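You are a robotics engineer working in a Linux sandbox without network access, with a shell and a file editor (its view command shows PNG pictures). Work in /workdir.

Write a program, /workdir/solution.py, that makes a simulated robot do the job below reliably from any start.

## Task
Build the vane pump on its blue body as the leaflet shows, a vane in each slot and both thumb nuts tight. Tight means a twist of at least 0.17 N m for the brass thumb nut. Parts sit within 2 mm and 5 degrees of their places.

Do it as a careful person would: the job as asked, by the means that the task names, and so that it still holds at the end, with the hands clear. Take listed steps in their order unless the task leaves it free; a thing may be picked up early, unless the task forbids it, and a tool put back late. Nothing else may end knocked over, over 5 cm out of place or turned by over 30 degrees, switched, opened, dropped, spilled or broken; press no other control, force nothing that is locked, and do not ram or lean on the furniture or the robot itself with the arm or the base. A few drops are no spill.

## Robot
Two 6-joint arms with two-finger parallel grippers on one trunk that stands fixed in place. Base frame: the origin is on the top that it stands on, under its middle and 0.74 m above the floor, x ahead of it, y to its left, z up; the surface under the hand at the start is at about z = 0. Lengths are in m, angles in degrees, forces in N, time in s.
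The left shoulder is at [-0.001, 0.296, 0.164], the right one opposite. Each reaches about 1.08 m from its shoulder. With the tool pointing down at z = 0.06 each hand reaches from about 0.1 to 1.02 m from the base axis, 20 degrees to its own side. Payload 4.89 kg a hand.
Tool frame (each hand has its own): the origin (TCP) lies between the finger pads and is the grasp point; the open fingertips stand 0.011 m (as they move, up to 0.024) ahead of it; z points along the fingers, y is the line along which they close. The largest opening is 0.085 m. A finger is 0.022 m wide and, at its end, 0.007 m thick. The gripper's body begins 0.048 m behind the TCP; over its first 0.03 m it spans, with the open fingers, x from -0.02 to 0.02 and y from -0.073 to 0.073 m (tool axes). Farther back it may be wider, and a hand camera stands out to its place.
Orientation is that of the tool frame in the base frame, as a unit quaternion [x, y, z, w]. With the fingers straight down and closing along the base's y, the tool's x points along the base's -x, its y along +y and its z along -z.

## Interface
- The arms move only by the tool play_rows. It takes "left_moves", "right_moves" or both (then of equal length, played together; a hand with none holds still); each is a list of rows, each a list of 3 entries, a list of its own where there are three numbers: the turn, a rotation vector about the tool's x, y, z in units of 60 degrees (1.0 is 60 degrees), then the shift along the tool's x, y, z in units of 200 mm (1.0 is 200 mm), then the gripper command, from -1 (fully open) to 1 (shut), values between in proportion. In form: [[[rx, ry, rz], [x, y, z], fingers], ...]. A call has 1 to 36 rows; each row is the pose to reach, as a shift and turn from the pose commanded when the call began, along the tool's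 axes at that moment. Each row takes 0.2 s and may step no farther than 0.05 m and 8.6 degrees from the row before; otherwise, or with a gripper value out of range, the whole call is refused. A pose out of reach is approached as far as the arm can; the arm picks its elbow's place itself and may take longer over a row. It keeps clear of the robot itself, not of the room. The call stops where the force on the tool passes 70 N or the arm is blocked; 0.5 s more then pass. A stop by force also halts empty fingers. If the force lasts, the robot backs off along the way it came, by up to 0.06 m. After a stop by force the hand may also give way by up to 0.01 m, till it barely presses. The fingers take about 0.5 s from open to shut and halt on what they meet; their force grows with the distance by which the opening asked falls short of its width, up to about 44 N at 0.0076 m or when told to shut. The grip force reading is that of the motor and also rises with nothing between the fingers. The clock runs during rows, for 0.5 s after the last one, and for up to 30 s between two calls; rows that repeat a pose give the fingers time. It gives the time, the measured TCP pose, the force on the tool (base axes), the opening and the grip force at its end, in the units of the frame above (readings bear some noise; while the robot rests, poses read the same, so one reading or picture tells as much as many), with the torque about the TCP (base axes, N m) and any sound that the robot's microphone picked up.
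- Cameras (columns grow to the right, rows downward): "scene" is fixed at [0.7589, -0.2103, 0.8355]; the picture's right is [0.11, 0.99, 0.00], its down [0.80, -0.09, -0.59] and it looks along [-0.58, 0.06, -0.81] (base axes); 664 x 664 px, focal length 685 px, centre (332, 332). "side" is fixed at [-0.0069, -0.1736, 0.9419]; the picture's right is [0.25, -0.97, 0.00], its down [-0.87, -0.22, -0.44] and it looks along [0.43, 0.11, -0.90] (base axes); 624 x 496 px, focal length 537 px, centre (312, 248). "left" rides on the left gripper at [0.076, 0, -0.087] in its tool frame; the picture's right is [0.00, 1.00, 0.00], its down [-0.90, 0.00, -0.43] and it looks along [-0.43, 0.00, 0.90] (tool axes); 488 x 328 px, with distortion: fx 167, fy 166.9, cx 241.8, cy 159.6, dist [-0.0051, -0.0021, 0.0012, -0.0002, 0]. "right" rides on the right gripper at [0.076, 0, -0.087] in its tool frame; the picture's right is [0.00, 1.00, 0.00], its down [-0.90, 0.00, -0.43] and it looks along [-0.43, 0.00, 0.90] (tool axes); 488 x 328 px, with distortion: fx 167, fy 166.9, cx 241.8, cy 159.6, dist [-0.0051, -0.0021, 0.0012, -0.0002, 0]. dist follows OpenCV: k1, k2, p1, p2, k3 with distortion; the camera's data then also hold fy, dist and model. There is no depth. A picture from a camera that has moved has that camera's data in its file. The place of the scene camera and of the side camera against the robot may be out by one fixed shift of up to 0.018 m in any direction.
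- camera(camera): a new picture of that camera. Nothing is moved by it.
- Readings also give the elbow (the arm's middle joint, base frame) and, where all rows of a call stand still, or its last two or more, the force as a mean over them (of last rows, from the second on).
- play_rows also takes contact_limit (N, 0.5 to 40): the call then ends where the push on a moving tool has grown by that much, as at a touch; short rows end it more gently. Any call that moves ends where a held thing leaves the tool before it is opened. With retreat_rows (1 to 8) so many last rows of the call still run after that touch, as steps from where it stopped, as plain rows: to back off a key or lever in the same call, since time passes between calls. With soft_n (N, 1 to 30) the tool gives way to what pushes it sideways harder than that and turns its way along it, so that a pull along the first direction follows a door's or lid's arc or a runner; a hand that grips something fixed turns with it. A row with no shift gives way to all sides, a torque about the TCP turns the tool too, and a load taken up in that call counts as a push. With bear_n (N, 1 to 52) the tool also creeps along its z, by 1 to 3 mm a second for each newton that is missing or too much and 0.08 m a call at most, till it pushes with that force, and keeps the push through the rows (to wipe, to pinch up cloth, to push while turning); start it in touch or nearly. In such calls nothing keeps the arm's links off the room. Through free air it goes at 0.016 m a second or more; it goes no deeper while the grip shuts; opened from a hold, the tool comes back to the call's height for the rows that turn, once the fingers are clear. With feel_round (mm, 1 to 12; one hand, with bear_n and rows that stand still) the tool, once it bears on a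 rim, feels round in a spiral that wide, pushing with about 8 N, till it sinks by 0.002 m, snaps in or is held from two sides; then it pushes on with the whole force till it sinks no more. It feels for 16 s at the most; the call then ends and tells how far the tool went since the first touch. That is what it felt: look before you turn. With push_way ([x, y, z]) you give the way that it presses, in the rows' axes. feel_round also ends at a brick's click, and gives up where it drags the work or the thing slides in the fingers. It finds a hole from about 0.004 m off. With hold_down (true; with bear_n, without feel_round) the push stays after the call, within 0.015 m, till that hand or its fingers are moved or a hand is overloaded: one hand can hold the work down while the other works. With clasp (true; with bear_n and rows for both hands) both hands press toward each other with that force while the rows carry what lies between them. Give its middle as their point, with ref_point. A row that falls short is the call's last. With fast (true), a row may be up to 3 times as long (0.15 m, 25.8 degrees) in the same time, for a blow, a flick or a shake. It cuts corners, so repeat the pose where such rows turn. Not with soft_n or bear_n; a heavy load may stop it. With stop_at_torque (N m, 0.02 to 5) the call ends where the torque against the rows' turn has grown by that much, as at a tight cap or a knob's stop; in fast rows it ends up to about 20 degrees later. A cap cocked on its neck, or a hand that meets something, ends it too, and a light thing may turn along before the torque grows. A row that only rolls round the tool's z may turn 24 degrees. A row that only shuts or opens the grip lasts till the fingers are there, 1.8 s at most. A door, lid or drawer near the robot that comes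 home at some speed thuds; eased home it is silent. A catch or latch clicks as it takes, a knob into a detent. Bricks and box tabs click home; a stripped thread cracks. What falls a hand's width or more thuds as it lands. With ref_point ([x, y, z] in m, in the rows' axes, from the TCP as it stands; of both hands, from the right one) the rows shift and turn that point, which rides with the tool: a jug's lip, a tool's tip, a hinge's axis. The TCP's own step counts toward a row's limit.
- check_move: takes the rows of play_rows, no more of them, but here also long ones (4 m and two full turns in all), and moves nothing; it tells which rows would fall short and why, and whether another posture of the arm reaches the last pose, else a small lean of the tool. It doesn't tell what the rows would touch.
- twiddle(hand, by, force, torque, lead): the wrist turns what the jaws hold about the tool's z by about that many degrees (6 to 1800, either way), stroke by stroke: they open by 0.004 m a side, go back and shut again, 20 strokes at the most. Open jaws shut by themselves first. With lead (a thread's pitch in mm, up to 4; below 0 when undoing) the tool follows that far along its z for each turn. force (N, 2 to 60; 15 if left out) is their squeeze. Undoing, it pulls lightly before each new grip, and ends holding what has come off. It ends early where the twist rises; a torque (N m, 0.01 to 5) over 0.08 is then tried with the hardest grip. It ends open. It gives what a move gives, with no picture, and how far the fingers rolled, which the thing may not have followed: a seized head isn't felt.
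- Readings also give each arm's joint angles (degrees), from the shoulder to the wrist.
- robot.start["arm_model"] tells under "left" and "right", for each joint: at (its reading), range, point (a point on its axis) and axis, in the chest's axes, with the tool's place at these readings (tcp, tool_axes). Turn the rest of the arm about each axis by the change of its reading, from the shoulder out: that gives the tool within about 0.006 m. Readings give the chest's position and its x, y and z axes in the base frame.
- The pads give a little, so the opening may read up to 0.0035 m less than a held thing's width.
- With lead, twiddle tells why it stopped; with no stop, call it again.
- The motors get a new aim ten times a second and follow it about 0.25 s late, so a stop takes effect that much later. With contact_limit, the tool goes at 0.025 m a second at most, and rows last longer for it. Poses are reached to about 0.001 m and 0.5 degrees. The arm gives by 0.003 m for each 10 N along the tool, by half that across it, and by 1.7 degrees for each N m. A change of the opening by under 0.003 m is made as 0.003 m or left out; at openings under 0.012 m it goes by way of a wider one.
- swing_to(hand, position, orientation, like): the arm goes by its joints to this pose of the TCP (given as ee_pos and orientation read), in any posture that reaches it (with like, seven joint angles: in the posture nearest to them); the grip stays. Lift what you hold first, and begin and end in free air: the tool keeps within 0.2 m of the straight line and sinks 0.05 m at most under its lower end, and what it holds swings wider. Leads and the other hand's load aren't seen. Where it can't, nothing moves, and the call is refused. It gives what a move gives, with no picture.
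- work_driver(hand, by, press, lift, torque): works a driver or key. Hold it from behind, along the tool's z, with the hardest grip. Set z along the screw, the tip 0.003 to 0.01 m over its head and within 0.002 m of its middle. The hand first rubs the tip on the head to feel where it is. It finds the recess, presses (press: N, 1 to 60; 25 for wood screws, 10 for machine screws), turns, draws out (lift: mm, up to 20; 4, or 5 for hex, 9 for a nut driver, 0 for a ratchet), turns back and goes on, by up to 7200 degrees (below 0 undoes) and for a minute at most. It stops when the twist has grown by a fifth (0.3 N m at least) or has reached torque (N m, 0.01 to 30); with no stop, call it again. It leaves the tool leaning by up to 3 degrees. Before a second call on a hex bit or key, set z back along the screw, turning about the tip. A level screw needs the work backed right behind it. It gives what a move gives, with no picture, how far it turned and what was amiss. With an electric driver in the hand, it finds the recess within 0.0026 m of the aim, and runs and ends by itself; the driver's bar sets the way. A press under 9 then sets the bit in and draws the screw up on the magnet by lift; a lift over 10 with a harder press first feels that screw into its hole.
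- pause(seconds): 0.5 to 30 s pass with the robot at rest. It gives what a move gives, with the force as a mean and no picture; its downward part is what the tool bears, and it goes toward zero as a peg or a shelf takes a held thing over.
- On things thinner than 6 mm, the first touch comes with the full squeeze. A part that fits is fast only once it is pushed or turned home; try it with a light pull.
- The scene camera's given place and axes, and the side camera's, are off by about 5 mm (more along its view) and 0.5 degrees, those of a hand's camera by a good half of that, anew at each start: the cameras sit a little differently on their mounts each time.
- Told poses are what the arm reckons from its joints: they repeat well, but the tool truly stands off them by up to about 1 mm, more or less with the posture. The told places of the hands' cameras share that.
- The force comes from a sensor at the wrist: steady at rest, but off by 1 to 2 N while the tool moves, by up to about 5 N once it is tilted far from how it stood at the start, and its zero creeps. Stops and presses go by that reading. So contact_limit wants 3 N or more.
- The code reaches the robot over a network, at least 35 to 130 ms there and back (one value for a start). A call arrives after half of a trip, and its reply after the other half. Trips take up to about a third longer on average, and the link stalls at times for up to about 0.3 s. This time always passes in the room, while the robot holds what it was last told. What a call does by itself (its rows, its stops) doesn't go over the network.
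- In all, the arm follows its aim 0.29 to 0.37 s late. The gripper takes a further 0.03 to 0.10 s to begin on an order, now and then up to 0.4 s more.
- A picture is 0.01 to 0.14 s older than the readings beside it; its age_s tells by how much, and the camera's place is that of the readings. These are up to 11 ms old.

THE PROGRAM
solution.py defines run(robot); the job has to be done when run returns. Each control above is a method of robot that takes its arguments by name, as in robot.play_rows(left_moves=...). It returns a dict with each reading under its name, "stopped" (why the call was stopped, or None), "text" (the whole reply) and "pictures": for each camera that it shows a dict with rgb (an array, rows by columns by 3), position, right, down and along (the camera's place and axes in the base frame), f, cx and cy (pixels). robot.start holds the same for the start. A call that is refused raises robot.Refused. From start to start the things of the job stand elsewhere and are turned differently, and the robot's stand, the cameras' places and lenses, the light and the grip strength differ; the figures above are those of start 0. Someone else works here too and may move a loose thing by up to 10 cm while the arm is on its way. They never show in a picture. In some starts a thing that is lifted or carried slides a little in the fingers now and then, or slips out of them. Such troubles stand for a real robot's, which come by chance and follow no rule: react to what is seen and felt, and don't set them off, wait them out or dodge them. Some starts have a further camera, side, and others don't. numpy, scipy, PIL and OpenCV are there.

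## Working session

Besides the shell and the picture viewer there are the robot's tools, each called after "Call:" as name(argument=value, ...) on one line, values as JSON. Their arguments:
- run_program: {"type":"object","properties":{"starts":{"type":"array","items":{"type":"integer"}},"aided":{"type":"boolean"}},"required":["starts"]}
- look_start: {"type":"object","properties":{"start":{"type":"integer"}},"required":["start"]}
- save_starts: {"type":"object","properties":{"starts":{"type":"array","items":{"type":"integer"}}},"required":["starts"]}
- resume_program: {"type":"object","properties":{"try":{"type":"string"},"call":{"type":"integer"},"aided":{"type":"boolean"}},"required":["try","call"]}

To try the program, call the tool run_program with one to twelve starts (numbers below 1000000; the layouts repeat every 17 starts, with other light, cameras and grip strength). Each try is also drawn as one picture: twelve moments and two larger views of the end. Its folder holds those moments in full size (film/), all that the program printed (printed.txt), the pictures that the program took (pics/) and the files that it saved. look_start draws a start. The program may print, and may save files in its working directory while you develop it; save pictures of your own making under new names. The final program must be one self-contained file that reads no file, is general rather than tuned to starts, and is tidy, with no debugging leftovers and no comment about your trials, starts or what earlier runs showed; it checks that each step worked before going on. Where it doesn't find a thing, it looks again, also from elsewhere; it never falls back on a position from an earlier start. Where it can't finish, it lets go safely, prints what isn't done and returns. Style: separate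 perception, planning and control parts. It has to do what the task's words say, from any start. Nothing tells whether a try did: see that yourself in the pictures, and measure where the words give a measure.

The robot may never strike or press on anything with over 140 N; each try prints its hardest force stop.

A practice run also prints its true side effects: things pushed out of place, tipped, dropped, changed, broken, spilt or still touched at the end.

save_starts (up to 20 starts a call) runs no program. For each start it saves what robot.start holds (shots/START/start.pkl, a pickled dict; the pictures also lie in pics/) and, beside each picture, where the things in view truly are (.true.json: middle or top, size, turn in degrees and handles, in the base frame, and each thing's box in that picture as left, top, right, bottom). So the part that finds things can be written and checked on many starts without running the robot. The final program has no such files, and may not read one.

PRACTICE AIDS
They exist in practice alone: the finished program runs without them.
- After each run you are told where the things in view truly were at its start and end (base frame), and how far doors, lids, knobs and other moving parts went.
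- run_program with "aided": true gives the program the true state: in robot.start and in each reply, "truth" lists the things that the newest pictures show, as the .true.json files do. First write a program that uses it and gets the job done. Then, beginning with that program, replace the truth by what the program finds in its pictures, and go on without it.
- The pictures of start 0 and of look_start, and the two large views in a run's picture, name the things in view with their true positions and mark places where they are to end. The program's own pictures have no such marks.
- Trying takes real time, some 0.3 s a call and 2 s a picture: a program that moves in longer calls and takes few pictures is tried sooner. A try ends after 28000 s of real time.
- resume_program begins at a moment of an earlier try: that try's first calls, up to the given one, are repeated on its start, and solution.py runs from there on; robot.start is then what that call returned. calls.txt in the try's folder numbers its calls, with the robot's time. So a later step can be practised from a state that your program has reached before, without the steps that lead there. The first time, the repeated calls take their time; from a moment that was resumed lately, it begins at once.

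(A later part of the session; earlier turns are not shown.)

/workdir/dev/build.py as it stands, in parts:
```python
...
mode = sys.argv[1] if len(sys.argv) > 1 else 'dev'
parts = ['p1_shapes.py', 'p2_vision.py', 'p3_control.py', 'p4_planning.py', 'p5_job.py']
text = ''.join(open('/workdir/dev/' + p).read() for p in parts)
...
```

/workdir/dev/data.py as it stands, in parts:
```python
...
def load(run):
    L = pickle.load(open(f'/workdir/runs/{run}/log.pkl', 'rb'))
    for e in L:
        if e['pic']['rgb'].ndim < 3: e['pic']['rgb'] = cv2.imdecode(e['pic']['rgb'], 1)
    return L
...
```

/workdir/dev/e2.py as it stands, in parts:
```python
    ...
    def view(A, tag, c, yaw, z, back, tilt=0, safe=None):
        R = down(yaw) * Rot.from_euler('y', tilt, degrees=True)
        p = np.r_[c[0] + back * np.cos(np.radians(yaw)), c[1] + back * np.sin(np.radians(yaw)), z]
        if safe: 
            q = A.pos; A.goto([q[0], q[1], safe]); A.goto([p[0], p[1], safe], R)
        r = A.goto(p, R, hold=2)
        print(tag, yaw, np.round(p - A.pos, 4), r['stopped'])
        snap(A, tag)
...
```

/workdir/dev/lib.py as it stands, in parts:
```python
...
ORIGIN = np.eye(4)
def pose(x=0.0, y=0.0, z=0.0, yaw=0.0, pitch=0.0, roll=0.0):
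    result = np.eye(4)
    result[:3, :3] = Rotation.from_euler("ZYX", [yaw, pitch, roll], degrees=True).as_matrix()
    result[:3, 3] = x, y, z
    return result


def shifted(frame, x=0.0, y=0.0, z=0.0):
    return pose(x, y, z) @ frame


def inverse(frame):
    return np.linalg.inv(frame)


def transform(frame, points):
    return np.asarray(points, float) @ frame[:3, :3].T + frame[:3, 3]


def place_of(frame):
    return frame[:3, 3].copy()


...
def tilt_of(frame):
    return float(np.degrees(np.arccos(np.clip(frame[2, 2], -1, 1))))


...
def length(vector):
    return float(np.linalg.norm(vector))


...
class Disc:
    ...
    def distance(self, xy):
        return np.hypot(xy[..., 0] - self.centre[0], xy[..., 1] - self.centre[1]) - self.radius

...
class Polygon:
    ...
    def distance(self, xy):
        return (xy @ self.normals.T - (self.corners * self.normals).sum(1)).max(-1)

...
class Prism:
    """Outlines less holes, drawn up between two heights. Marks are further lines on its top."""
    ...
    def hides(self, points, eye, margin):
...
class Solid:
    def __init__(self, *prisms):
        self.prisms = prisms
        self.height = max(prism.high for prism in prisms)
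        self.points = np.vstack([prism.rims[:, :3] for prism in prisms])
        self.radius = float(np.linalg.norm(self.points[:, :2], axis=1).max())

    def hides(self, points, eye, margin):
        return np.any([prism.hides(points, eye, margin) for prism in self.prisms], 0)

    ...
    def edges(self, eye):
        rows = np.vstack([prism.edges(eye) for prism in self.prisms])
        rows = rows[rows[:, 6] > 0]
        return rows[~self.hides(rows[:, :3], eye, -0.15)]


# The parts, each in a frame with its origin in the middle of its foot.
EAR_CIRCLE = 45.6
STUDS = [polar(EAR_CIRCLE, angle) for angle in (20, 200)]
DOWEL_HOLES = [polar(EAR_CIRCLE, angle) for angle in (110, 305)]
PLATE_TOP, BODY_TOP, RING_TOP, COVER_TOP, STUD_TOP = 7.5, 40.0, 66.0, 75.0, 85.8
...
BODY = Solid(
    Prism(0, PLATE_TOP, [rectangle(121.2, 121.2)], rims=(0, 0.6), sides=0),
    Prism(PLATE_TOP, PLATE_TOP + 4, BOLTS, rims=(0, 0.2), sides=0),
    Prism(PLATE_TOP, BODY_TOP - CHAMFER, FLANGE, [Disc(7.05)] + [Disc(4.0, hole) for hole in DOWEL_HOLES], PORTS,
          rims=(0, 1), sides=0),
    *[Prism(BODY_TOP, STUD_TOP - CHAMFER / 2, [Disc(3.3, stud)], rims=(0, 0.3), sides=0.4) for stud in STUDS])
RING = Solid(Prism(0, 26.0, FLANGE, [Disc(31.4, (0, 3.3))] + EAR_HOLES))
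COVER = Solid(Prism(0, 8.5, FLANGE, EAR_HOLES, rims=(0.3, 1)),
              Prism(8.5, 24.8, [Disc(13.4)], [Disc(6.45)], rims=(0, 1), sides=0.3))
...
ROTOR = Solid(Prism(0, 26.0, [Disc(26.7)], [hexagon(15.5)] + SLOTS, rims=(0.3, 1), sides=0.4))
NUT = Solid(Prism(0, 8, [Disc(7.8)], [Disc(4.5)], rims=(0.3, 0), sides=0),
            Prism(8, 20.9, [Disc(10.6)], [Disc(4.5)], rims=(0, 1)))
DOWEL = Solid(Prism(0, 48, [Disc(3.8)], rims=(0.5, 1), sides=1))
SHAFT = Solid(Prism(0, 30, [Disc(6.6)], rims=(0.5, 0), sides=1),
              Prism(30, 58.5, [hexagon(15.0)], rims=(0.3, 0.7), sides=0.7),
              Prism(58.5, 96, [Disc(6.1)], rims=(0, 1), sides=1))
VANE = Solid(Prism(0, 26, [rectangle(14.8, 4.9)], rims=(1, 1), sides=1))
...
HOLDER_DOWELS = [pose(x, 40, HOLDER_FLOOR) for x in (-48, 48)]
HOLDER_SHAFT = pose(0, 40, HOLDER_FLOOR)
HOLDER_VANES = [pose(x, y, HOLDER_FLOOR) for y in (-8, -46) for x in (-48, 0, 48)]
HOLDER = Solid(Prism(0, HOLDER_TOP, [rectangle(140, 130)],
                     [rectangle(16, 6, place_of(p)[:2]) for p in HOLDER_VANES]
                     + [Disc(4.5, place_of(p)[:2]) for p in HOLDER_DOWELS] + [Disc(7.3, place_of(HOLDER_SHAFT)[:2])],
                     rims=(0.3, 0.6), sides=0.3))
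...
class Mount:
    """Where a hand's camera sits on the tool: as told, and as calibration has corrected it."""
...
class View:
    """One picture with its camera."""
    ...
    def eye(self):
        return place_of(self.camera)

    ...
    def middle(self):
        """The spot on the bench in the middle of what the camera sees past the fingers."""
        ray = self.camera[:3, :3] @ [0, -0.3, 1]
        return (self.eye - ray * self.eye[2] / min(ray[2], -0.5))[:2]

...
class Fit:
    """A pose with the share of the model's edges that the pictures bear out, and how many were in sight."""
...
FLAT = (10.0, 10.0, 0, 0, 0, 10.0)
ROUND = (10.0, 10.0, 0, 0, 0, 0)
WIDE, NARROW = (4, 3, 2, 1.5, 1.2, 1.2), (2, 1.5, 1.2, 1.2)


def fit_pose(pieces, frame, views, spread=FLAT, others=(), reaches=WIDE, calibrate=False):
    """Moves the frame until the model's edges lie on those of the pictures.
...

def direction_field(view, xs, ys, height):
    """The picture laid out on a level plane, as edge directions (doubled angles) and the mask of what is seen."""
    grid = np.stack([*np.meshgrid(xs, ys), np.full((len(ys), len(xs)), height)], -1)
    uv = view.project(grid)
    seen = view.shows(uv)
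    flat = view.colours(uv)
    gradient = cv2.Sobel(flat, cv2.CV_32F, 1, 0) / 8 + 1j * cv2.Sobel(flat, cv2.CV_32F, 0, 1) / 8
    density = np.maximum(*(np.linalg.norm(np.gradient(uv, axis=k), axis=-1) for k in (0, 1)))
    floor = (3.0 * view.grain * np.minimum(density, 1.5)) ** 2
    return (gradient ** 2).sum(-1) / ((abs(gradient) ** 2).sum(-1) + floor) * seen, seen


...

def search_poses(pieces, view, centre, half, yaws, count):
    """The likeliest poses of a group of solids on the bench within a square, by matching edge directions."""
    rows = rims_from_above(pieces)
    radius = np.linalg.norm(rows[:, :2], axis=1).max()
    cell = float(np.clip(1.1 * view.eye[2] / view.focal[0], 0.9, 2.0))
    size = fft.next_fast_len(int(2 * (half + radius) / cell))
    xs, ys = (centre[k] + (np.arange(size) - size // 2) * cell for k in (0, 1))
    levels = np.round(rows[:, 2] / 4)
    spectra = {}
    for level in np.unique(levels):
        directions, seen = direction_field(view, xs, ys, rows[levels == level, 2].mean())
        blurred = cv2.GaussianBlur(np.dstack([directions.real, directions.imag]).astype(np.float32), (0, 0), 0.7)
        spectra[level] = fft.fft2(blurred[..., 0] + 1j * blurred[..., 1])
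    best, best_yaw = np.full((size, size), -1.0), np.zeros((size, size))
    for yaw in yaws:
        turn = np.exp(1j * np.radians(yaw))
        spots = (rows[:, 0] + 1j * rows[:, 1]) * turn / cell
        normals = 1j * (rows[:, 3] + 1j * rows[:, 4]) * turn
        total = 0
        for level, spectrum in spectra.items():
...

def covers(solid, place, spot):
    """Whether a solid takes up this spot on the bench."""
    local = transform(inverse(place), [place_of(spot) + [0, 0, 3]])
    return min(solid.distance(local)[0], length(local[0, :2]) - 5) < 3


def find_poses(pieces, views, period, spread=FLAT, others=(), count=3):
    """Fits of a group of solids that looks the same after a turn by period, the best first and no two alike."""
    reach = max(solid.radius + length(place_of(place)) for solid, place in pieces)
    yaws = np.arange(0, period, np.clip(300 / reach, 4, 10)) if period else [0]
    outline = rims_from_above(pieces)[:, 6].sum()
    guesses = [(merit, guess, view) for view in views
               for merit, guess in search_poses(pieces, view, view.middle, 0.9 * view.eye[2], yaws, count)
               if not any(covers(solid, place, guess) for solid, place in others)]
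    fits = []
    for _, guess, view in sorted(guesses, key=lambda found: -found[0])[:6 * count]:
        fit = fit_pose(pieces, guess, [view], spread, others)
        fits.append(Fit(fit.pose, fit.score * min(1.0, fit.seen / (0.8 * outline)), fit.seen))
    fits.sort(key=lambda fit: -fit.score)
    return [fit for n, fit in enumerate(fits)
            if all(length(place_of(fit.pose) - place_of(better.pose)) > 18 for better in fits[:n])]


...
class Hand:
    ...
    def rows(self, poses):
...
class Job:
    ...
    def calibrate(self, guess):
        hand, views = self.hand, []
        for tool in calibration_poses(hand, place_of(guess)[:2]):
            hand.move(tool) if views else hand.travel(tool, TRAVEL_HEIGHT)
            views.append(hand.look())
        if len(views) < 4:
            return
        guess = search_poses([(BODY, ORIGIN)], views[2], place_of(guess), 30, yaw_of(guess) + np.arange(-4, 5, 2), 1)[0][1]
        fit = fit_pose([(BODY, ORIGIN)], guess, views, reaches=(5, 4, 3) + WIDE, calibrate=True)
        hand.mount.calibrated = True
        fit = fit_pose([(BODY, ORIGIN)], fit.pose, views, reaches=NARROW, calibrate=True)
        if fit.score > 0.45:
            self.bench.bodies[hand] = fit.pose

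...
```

View /tmp/a.png

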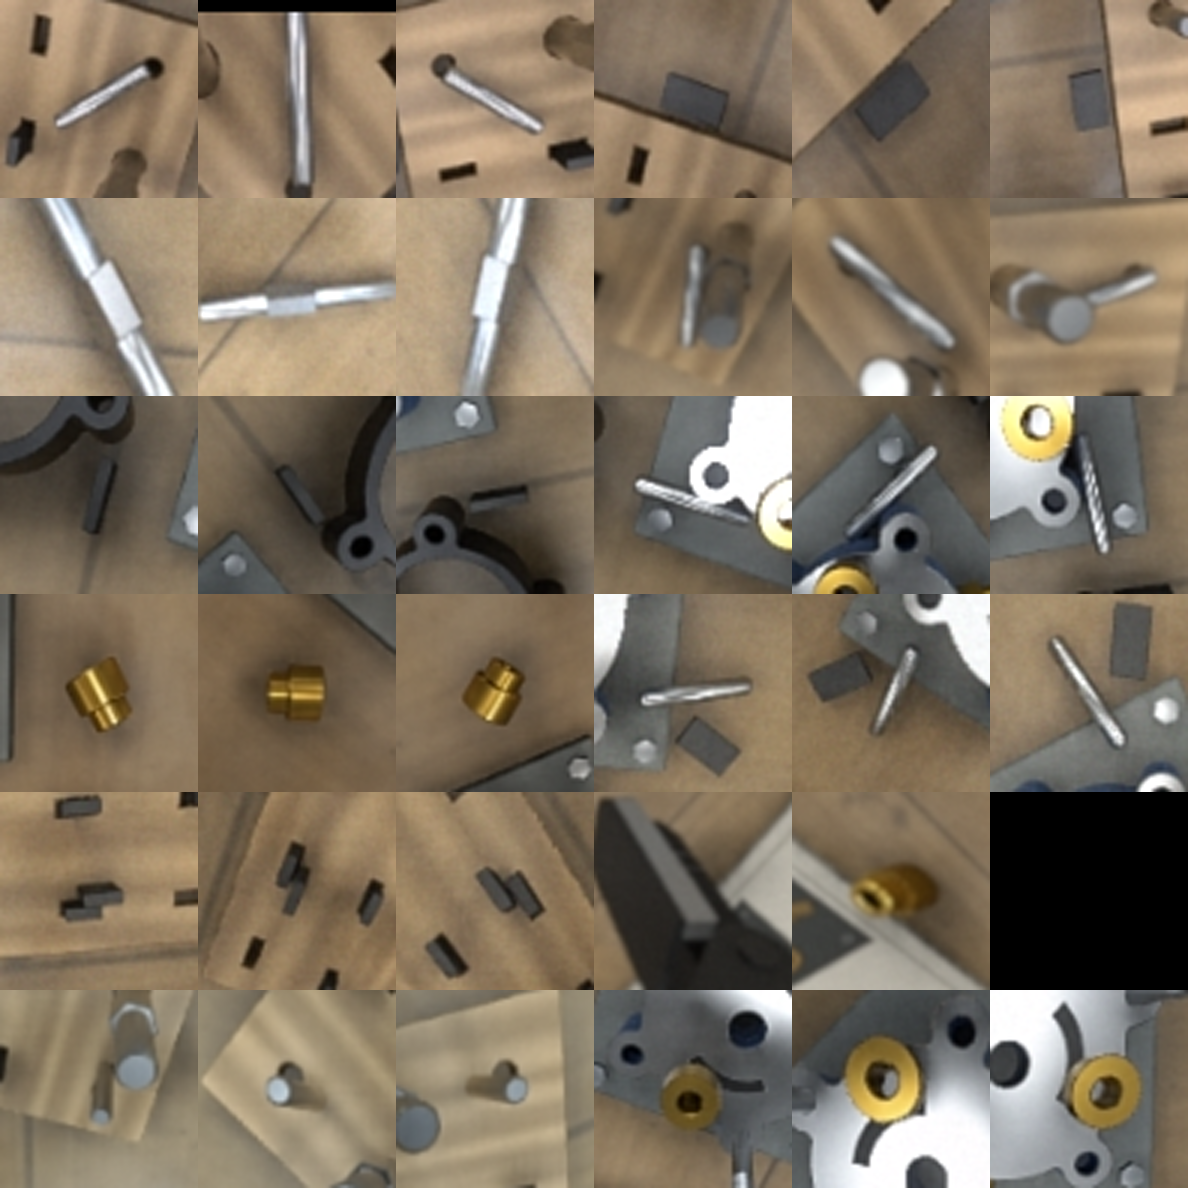

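```bash
cd /workdir/dev; cp p1_shapes.py old_p1.py; cp p2_vision.py old_p2.py; cp p3_control.py old_p3.py; cp p4_planning.py old_p4.py; cp p5_job.py old_p5.py
python - <<'E'
s=open('p1_shapes.py').read()
s=s.replace('''        self.points = np.vstack([prism.rims[:, :3] for prism in prisms])
''','''        self.points = np.vstack([prism.rims[:, :3] for prism in prisms])
        self.middle = np.array([0, 0, self.height / 2])
''')
s=s.replace('''        return rows[~self.hides(rows[:, :3], eye, -0.15)]

''','''        return rows[~self.hides(rows[:, :3], eye, -0.15)]

    def resting(self, turn):
        """Its pose on the bench when turned this way, with its middle over the origin."""
        return shifted(turn, *-transform(turn, self.middle)[:2], -transform(turn, self.points)[:, 2].min())

''')
s=s.replace('''NUT = Solid(Prism(0, 8, [Disc(7.8)], [Disc(4.5)], rims=(0.3, 0), sides=0),
            Prism(8, 20.9, [Disc(10.6)], [Disc(4.5)], rims=(0, 1)))''','''NUT = Solid(Prism(0, 8, [Disc(7.8)], [Disc(4.5)], rims=(0.6, 0), sides=0.6),
            Prism(8, 20.9, [Disc(10.6)], [Disc(4.5)], rims=(0.4, 1)))''')
open('p1_shapes.py','w').write(s)

s=open('p2_vision.py').read()
s=s.replace('''def direction_field(view, xs, ys, height):
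    """The picture laid out on a level plane, as edge directions (doubled angles) and the mask of what is seen."""
''','''def direction_field(view, xs, ys, height):
    """The picture laid out on a level plane, as edge directions (doubled angles), and the mask of what is seen."""
''')
s=s.replace("def search_poses(pieces, view, centre, half, yaws, count):","def search_poses(pieces, views, centre, half, yaws, count):")
s=s.replace("cell = float(np.clip(1.1 * view.eye[2] / view.focal[0], 0.9, 2.0))","cell = float(np.clip(1.1 * views[0].eye[2] / views[0].focal[0], 0.9, 2.0))")
s=s.replace('''        directions, seen = direction_field(view, xs, ys, rows[levels == level, 2].mean())
''','''        fields, seen = zip(*(direction_field(view, xs, ys, rows[levels == level, 2].mean()) for view in views))
        directions = np.sum(fields, 0) / np.maximum(np.sum(seen, 0), len(views) / 2)
''')
s=s.replace("search_poses(pieces, view, view.middle, 0.9 * view.eye[2], yaws, count)","search_poses(pieces, [view], view.middle, 0.9 * view.eye[2], yaws, count)")
s=s.replace('''    reach = max(solid.radius + length(place_of(place)) for solid, place in pieces)
    yaws = np.arange(0, period, np.clip(300 / reach, 4, 10)) if period else [0]
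''','''    yaws = search_yaws(pieces, period)
''')
s=s.replace('''def covers(solid''','''def search_yaws(pieces, period):
    reach = max(np.linalg.norm(transform(place, solid.points)[:, :2], axis=1).max() for solid, place in pieces)
    return np.arange(0, period, np.clip(300 / reach, 4, 12)) if period else [0]


def covers(solid''')
s+='''

def fit_part(solid, place, views, spread, others, reaches=WIDE):
    """Fits one part in any attitude; spread holds for level axes through its middle."""
    frame = pose(*transform(place, solid.middle))
    fit = fit_pose([(solid, inverse(frame) @ place)], frame, views, spread, others, reaches)
    return Fit(fit.pose @ inverse(frame) @ place, fit.score, fit.seen)


def gap_below(solid, place, others):
    """How far a part floats above the bench and the other things; below zero, how deep it lies inside them."""
    points = np.vstack([solid.points, np.linspace([0, 0, 0], 2 * solid.middle, 9)[:9 * (solid.radius < 20)]])
    points = transform(place, points)
    return min([points[:, 2].min()] + [other.distance(transform(inverse(at), points)).min() for other, at in others])


def find_fallen(solid, attitudes, views, areas, others, guesses=()):
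    """Fits of a part that may lie anyhow, the best first. Each area is a centre, a half width and a height."""
    found = []
    for (turn, period), (centre, half, level) in itertools.product(attitudes, areas):
        pieces = [(solid, shifted(solid.resting(turn), z=level))]
        options = [(merit, frame @ pieces[0][1])
                   for merit, frame in search_poses(pieces, views, centre, half, search_yaws(pieces, period), 12)]
        found += [place for _, place in options if abs(gap_below(solid, place, others)) < 8][:4]
    fits = sorted((fit_part(solid, place, views, FLAT, others) for place in list(guesses) + found),
                  key=lambda fit: -fit.score * min(1.0, fit.seen / 30))
    for fit in fits[:8]:
        tilted = fit_part(solid, fit.pose, views, TUMBLED, others)
        tilted = fit_part(solid, tilted.pose, views, TUMBLED, others)
        fits.append(Fit(tilted.pose, tilted.score - 0.05, tilted.seen))
    fits = [Fit(fit.pose, fit.score * min(1.0, fit.seen / 30), fit.seen) for fit in fits
            if abs(gap_below(solid, fit.pose, others)) < 2.5]
    return sorted(fits, key=lambda fit: -fit.score)
'''
s=s.replace("ROUND = (10.0, 10.0, 0, 0, 0, 0)\n","ROUND = (10.0, 10.0, 0, 0, 0, 0)\nTUMBLED = (10.0, 10.0, 5.0, 15.0, 15.0, 10.0)\n")
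open('p2_vision.py','w').write(s)
s=open('p5_job.py').read()
s=s.replace("search_poses([(BODY, ORIGIN)], views[2], ","search_poses([(BODY, ORIGIN)], views[2:3], ")
open('p5_job.py','w').write(s)
E
python build.py
cat > t4.py <<'E'
from data import *
from lib import *
import time
np.set_printoptions(suppress=True, linewidth=200)
N={"dowel": "pump dowel", "shaft": "hex drive shaft", "cam ring": "black cam ring", "rotor": "slotted rotor", "vane": "carbon vane", "cover": "pump cover", "thumb nut": "brass thumb nut"}
SOL={"dowel":DOWEL,"shaft":SHAFT,"cam ring":RING,"rotor":ROTOR,"vane":VANE,"cover":COVER,"thumb nut":NUT}
UP=ORIGIN;SIDE=pose(pitch=90);OVER=pose(pitch=180)
ATT={"dowel":[(UP,0),(SIDE,180)],"shaft":[(UP,60),(SIDE,360)],"cam ring":[(UP,360),(OVER,360)],"rotor":[(UP,60),(SIDE,180)],"vane":[(UP,180),(pose(roll=90),180),(SIDE,180)],"cover":[(UP,360),(OVER,360)],"thumb nut":[(UP,0),(OVER,0),(SIDE,360)]}
def mk(e):
    m=Mount(); m.error=e['mount'].copy(); m.calibrated=True
    return View(e['pic'],m,e['opening'])
def tplace(k,t):
    p=pose(*(np.array(t['centre'])*1000),t['yaw'])
    return p@pose(0,-2.75 if k in('cam ring','cover') else 0,-SOL[k].height/2)
def events(run):
    L=load(run); lying=[]
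    for i,e in enumerate(L):
        for n in e['notes']:
            if n[0]=='drop': yield L,i,n
if __name__=='__main__':
  for run in sys.argv[1:]:
    lying=[]; saved=[]
    for L,i,(_,k,first,spot,body,holder) in events(run):
        views=[mk(e) for e in L[first:i+1]]
        if not views or not L[i]['truth']: continue
        before=[t for t in L[first-1]['truth'] or [] if t['name']==N[k]]
        now=[t for t in L[i]['truth'] if t['name']==N[k]]
        moved=max(now,key=lambda t:min([length(np.array(t['centre'])-b['centre']) for b in before] or [1]))
        others=[(BODY,body),(HOLDER,holder)]+lying
        for kk,nn in N.items():
            others+=[(SOL[kk],tplace(kk,t)) for t in L[i]['truth'] if t['name']==nn and t is not moved and t['tilt']<4]
        slots={'dowel':HOLDER_DOWELS,'shaft':[HOLDER_SHAFT],'vane':HOLDER_VANES}.get(k,[])
        t0=time.time()
        areas=[(spot,170,0),(place_of(holder)[:2],85,14),(place_of(body)[:2],70,7.5),(place_of(body)[:2],55,40)]
        fits=find_fallen(SOL[k],ATT[k],views,areas,others,[holder@s for s in slots])
        c=np.array(moved['centre'])*1000
        err=lambda f: length(transform(f.pose,SOL[k].middle+[0,2.75*(k in('cam ring','cover')),0])-c)
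        good=[f for f in fits if err(f)<4.5]; bad=[f for f in fits if err(f)>=7]
        g=good[0] if good else None
        print(run[4:],first,k,c.round().astype(int),moved['tilt'],'dist',round(length(c[:2]-spot)),'| true',g and f'{g.score:.2f} n{g.seen:.0f} e{err(g):.1f} tilt{tilt_of(g.pose):.0f}','| false',bad and f'{bad[0].score:.2f} n{bad[0].seen:.0f} {transform(bad[0].pose,SOL[k].middle).round()} t{tilt_of(bad[0].pose):.0f}',f'{time.time()-t0:.0f}s','' if g and g is fits[0] else '<<<<',flush=True)
        if g and moved['tilt']>=4: lying.append((SOL[k],g.pose)); saved.append((k,g.pose,[(next(n for n,v in [*SOL.items(),('body',BODY),('holder',HOLDER)] if v is s),p) for s,p in others]))
    pickle.dump(saved,open(f'/tmp/lying_{run}.pkl','wb'))
E
export OMP_NUM_THREADS=1 OPENBLAS_NUM_THREADS=1; (python t4.py 029_start12 029_start2 029_start5 > /tmp/o1 2>&1 &) ; python t4.py 029_start9 029_start14 029_start15 > /tmp/o2 2>&1; sleep 20; cat /tmp/o1 /tmp/o2
```

```text
dev 1442 lines
start12 28 thumb nut [297  40  51] 0 dist 46 | true 0.70 n199 e0.9 tilt0 | false 0.44 n74 [230. -38.  23.] t111 3s 
start12 34 thumb nut [ 338 -141   11] 0 dist 2 | true 0.85 n202 e1.6 tilt0 | false 0.74 n55 [ 171. -106.   25.] t90 2s 
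start12 40 cover [139 104  13] 0 dist 36 | true 0.81 n1073 e0.9 tilt0 | false 0.30 n317 [172. -61.  26.] t180 4s 
start12 49 vane [179 -29   3] 90 dist 46 | true 0.75 n187 e1.6 tilt90 | false 0.76 n58 [373. 129.  13.] t0 2s <<<<
start12 55 dowel [197 -78  18] 90 dist 73 | true 0.60 n150 e0.6 tilt97 | false 0.67 n157 [235. -60.  18.] t90 2s <<<<
start12 61 vane [128 -64  18] 0 dist 2 | true 0.73 n75 e0.9 tilt0 | false 0.79 n70 [ 130. -110.   18.] t0 2s <<<<
start12 66 shaft [223 -90  62] 0 dist 36 | true 0.60 n167 e1.4 tilt0 | false 0.38 n328 [283. -12.   8.] t90 3s 
start2 28 thumb nut [412 -19  11] 0 dist 50 | true 0.76 n148 e0.9 tilt0 | false 0.59 n50 [339. 157.  18.] t90 3s 
start2 34 thumb nut [504 110  11] 180 dist 242 | true None | false 0.43 n155 [297. 184.  51.] t90 3s <<<<
start2 40 cam ring [ 86 168  13] 0 dist 42 | true 0.68 n1353 e0.5 tilt0 | false 0.21 n702 [269. 156.  53.] t0 4s 
start2 46 vane [170  15  18] 0 dist 49 | true 0.65 n83 e3.7 tilt7 | false 0.71 n66 [173.  62.  18.] t0 2s <<<<
start2 52 vane [211  59  18] 0 dist 1 | true 0.64 n75 e0.6 tilt0 | false 0.79 n66 [173.  63.  18.] t0 2s <<<<
start2 58 dowel [248 -22  18] 90 dist 67 | true 0.53 n121 e1.3 tilt90 | false 0.54 n148 [256.  82.  18.] t90 2s <<<<
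start2 64 vane [204 -37  18] 1 dist 0 | true 0.58 n75 e0.2 tilt0 | false 0.68 n66 [166. -33.  18.] t0 2s <<<<
start2 69 shaft [257   9  53] 0 dist 2 | true 0.37 n134 e3.5 tilt3 | false 0.40 n172 [341. 151.  15.] t90 3s <<<<
start2 75 dowel [260  57  29] 0 dist 2 | true 0.43 n63 e1.5 tilt0 | false 0.59 n128 [160.  61.  18.] t90 2s <<<<
start5 28 thumb nut [279  28  51] 0 dist 48 | true 0.72 n198 e2.0 tilt0 | false 0.90 n103 [384.  17.  10.] t0 3s <<<<
start5 34 thumb nut [384  18  11] 0 dist 40 | true 0.86 n200 e1.4 tilt0 | false 0.80 n159 [278.  26.  50.] t0 3s 
start5 40 rotor [182 287  13] 0 dist 1 | true 0.86 n707 e1.6 tilt0 | false 0.40 n353 [239.  93.  34.] t90 3s 
start5 46 vane [200  -1   7] 90 dist 46 | true None | false 0.84 n63 [ 246. -142.   18.] t0 2s <<<<
start5 52 vane [ 208 -145   18] 0 dist 1 | true 0.63 n75 e1.2 tilt0 | false 0.79 n65 [ 215. -194.   18.] t0 2s <<<<
start5 58 dowel [248  15  12] 90 dist 7 | true 0.44 n119 e1.8 tilt81 | false 0.60 n93 [ 188. -104.   18.] t90 1s <<<<
start5 64 vane [ 215 -193   18] 0 dist 1 | true 0.67 n85 e2.5 tilt4 | false 0.81 n75 [ 252. -189.   18.] t0 2s <<<<
start5 69 shaft [ 294 -134   53] 0 dist 2 | true 0.59 n131 e1.4 tilt0 | false 0.54 n206 [299.  -8.  15.] t90 2s 
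start5 75 dowel [286 -86  29] 0 dist 1 | true 0.58 n59 e1.0 tilt0 | false 0.68 n73 [248.  13.  11.] t90 2s <<<<
start9 28 thumb nut [159  -8  11] 0 dist 2 | true 0.84 n201 e1.7 tilt0 | false 0.39 n96 [ 172. -188.   25.] t90 3s 
start9 34 thumb nut [337 -28  11] 90 dist 22 | true 0.45 n147 e1.0 tilt90 | false 0.74 n61 [161. -10.  10.] t5 2s <<<<
start9 40 cam ring [135 123  13] 0 dist 43 | true 0.79 n1360 e1.1 tilt0 | false 0.27 n379 [ 239. -149.   27.] t0 4s 
start9 46 vane [ 186 -226   27] 0 dist 37 | true None | false 0.74 n74 [ 216. -269.   18.] t0 2s <<<<
start9 52 vane [190 -75   3] 90 dist 70 | true 0.82 n176 e0.6 tilt90 | false 0.89 n35 [207. 137.  13.] t0 2s <<<<
start9 58 dowel [213 -66  10] 75 dist 33 | true 0.41 n152 e2.3 tilt90 | false 0.61 n103 [ 166. -174.   18.] t90 2s <<<<
start9 63 shaft [284 -80   7] 90 dist 42 | true 0.43 n325 e0.7 tilt90 | false 0.45 n295 [293.  -9.  15.] t90 3s <<<<
start9 69 dowel [ 266 -174   29] 0 dist 1 | true 0.51 n63 e1.4 tilt0 | false 0.59 n106 [245. -55.  11.] t90 2s <<<<
start14 31 thumb nut [ 385 -302   11] 0 dist 1 | true 0.79 n201 e0.8 tilt0 | false 0.39 n35 [ 241. -311.   10.] t180 2s 
start14 37 rotor [ 86 274  13] 0 dist 3 | true 0.78 n695 e0.7 tilt0 | false 0.68 n176 [-56. 442.  26.] t90 3s 
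start14 43 vane [ 170 -235   18] 0 dist 97 | true 0.61 n76 e0.6 tilt0 | false 0.70 n66 [ 240. -312.   18.] t0 2s <<<<
start14 49 vane [ 189 -195    3] 90 dist 76 | true 0.67 n163 e1.0 tilt90 | false 0.69 n37 [ 240. -312.   18.] t0 2s <<<<
start14 55 dowel [ 284 -295   29] 0 dist 1 | true 0.47 n61 e1.5 tilt0 | false 0.62 n93 [ 187. -204.   18.] t90 1s <<<<
start14 61 vane [ 239 -312   18] 0 dist 1 | true 0.56 n75 e1.3 tilt0 | false 0.76 n40 [ 190. -196.    2.] t90 2s <<<<
start14 66 shaft [ 350 -198    7] 90 dist 87 | true 0.44 n313 e0.9 tilt90 | false 0.44 n276 [343. -59.  15.] t90 3s <<<<
start14 72 dowel [ 251 -205   29] 0 dist 1 | true 0.46 n60 e0.8 tilt0 | false 0.63 n123 [ 160. -243.   18.] t90 2s <<<<
start15 28 thumb nut [450 -63  11] 0 dist 167 | true 0.79 n136 e0.9 tilt0 | false 0.94 n163 [378.  58.  10.] t0 3s <<<<
start15 34 thumb nut [396 -13  11] 0 dist 44 | true 0.84 n199 e1.5 tilt0 | false 0.92 n154 [378.  58.  10.] t0 3s <<<<
start15 40 cam ring [161 248  13] 0 dist 51 | true 0.78 n1348 e1.8 tilt0 | false 0.37 n146 [185. -99.  27.] t180 4s 
start15 46 vane [174 -93  18] 0 dist 68 | true 0.73 n88 e1.2 tilt0 | false 0.73 n66 [ 191. -194.   18.] t0 2s <<<<
start15 52 vane [268 -24   3] 90 dist 62 | true 0.82 n175 e2.1 tilt90 | false 0.80 n44 [100. 104.  13.] t0 2s 
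start15 58 dowel [ 258 -112   29] 0 dist 2 | true 0.57 n62 e0.6 tilt0 | false 0.67 n98 [289.  -4.  11.] t90 2s <<<<
start15 64 vane [232 -46   3] 90 dist 87 | true 0.79 n178 e2.0 tilt90 | false 0.84 n44 [100. 104.  13.] t0 2s <<<<
start15 69 shaft [ 247 -159   53] 0 dist 2 | true 0.59 n137 e1.4 tilt0 | false 0.50 n188 [279. -12.  15.] t90 2s 
start15 75 dowel [ 238 -194   38] 0 dist 60 | true 0.62 n89 e1.3 tilt0 | false 0.65 n107 [ 271. -116.   14.] t98 1s <<<<
```

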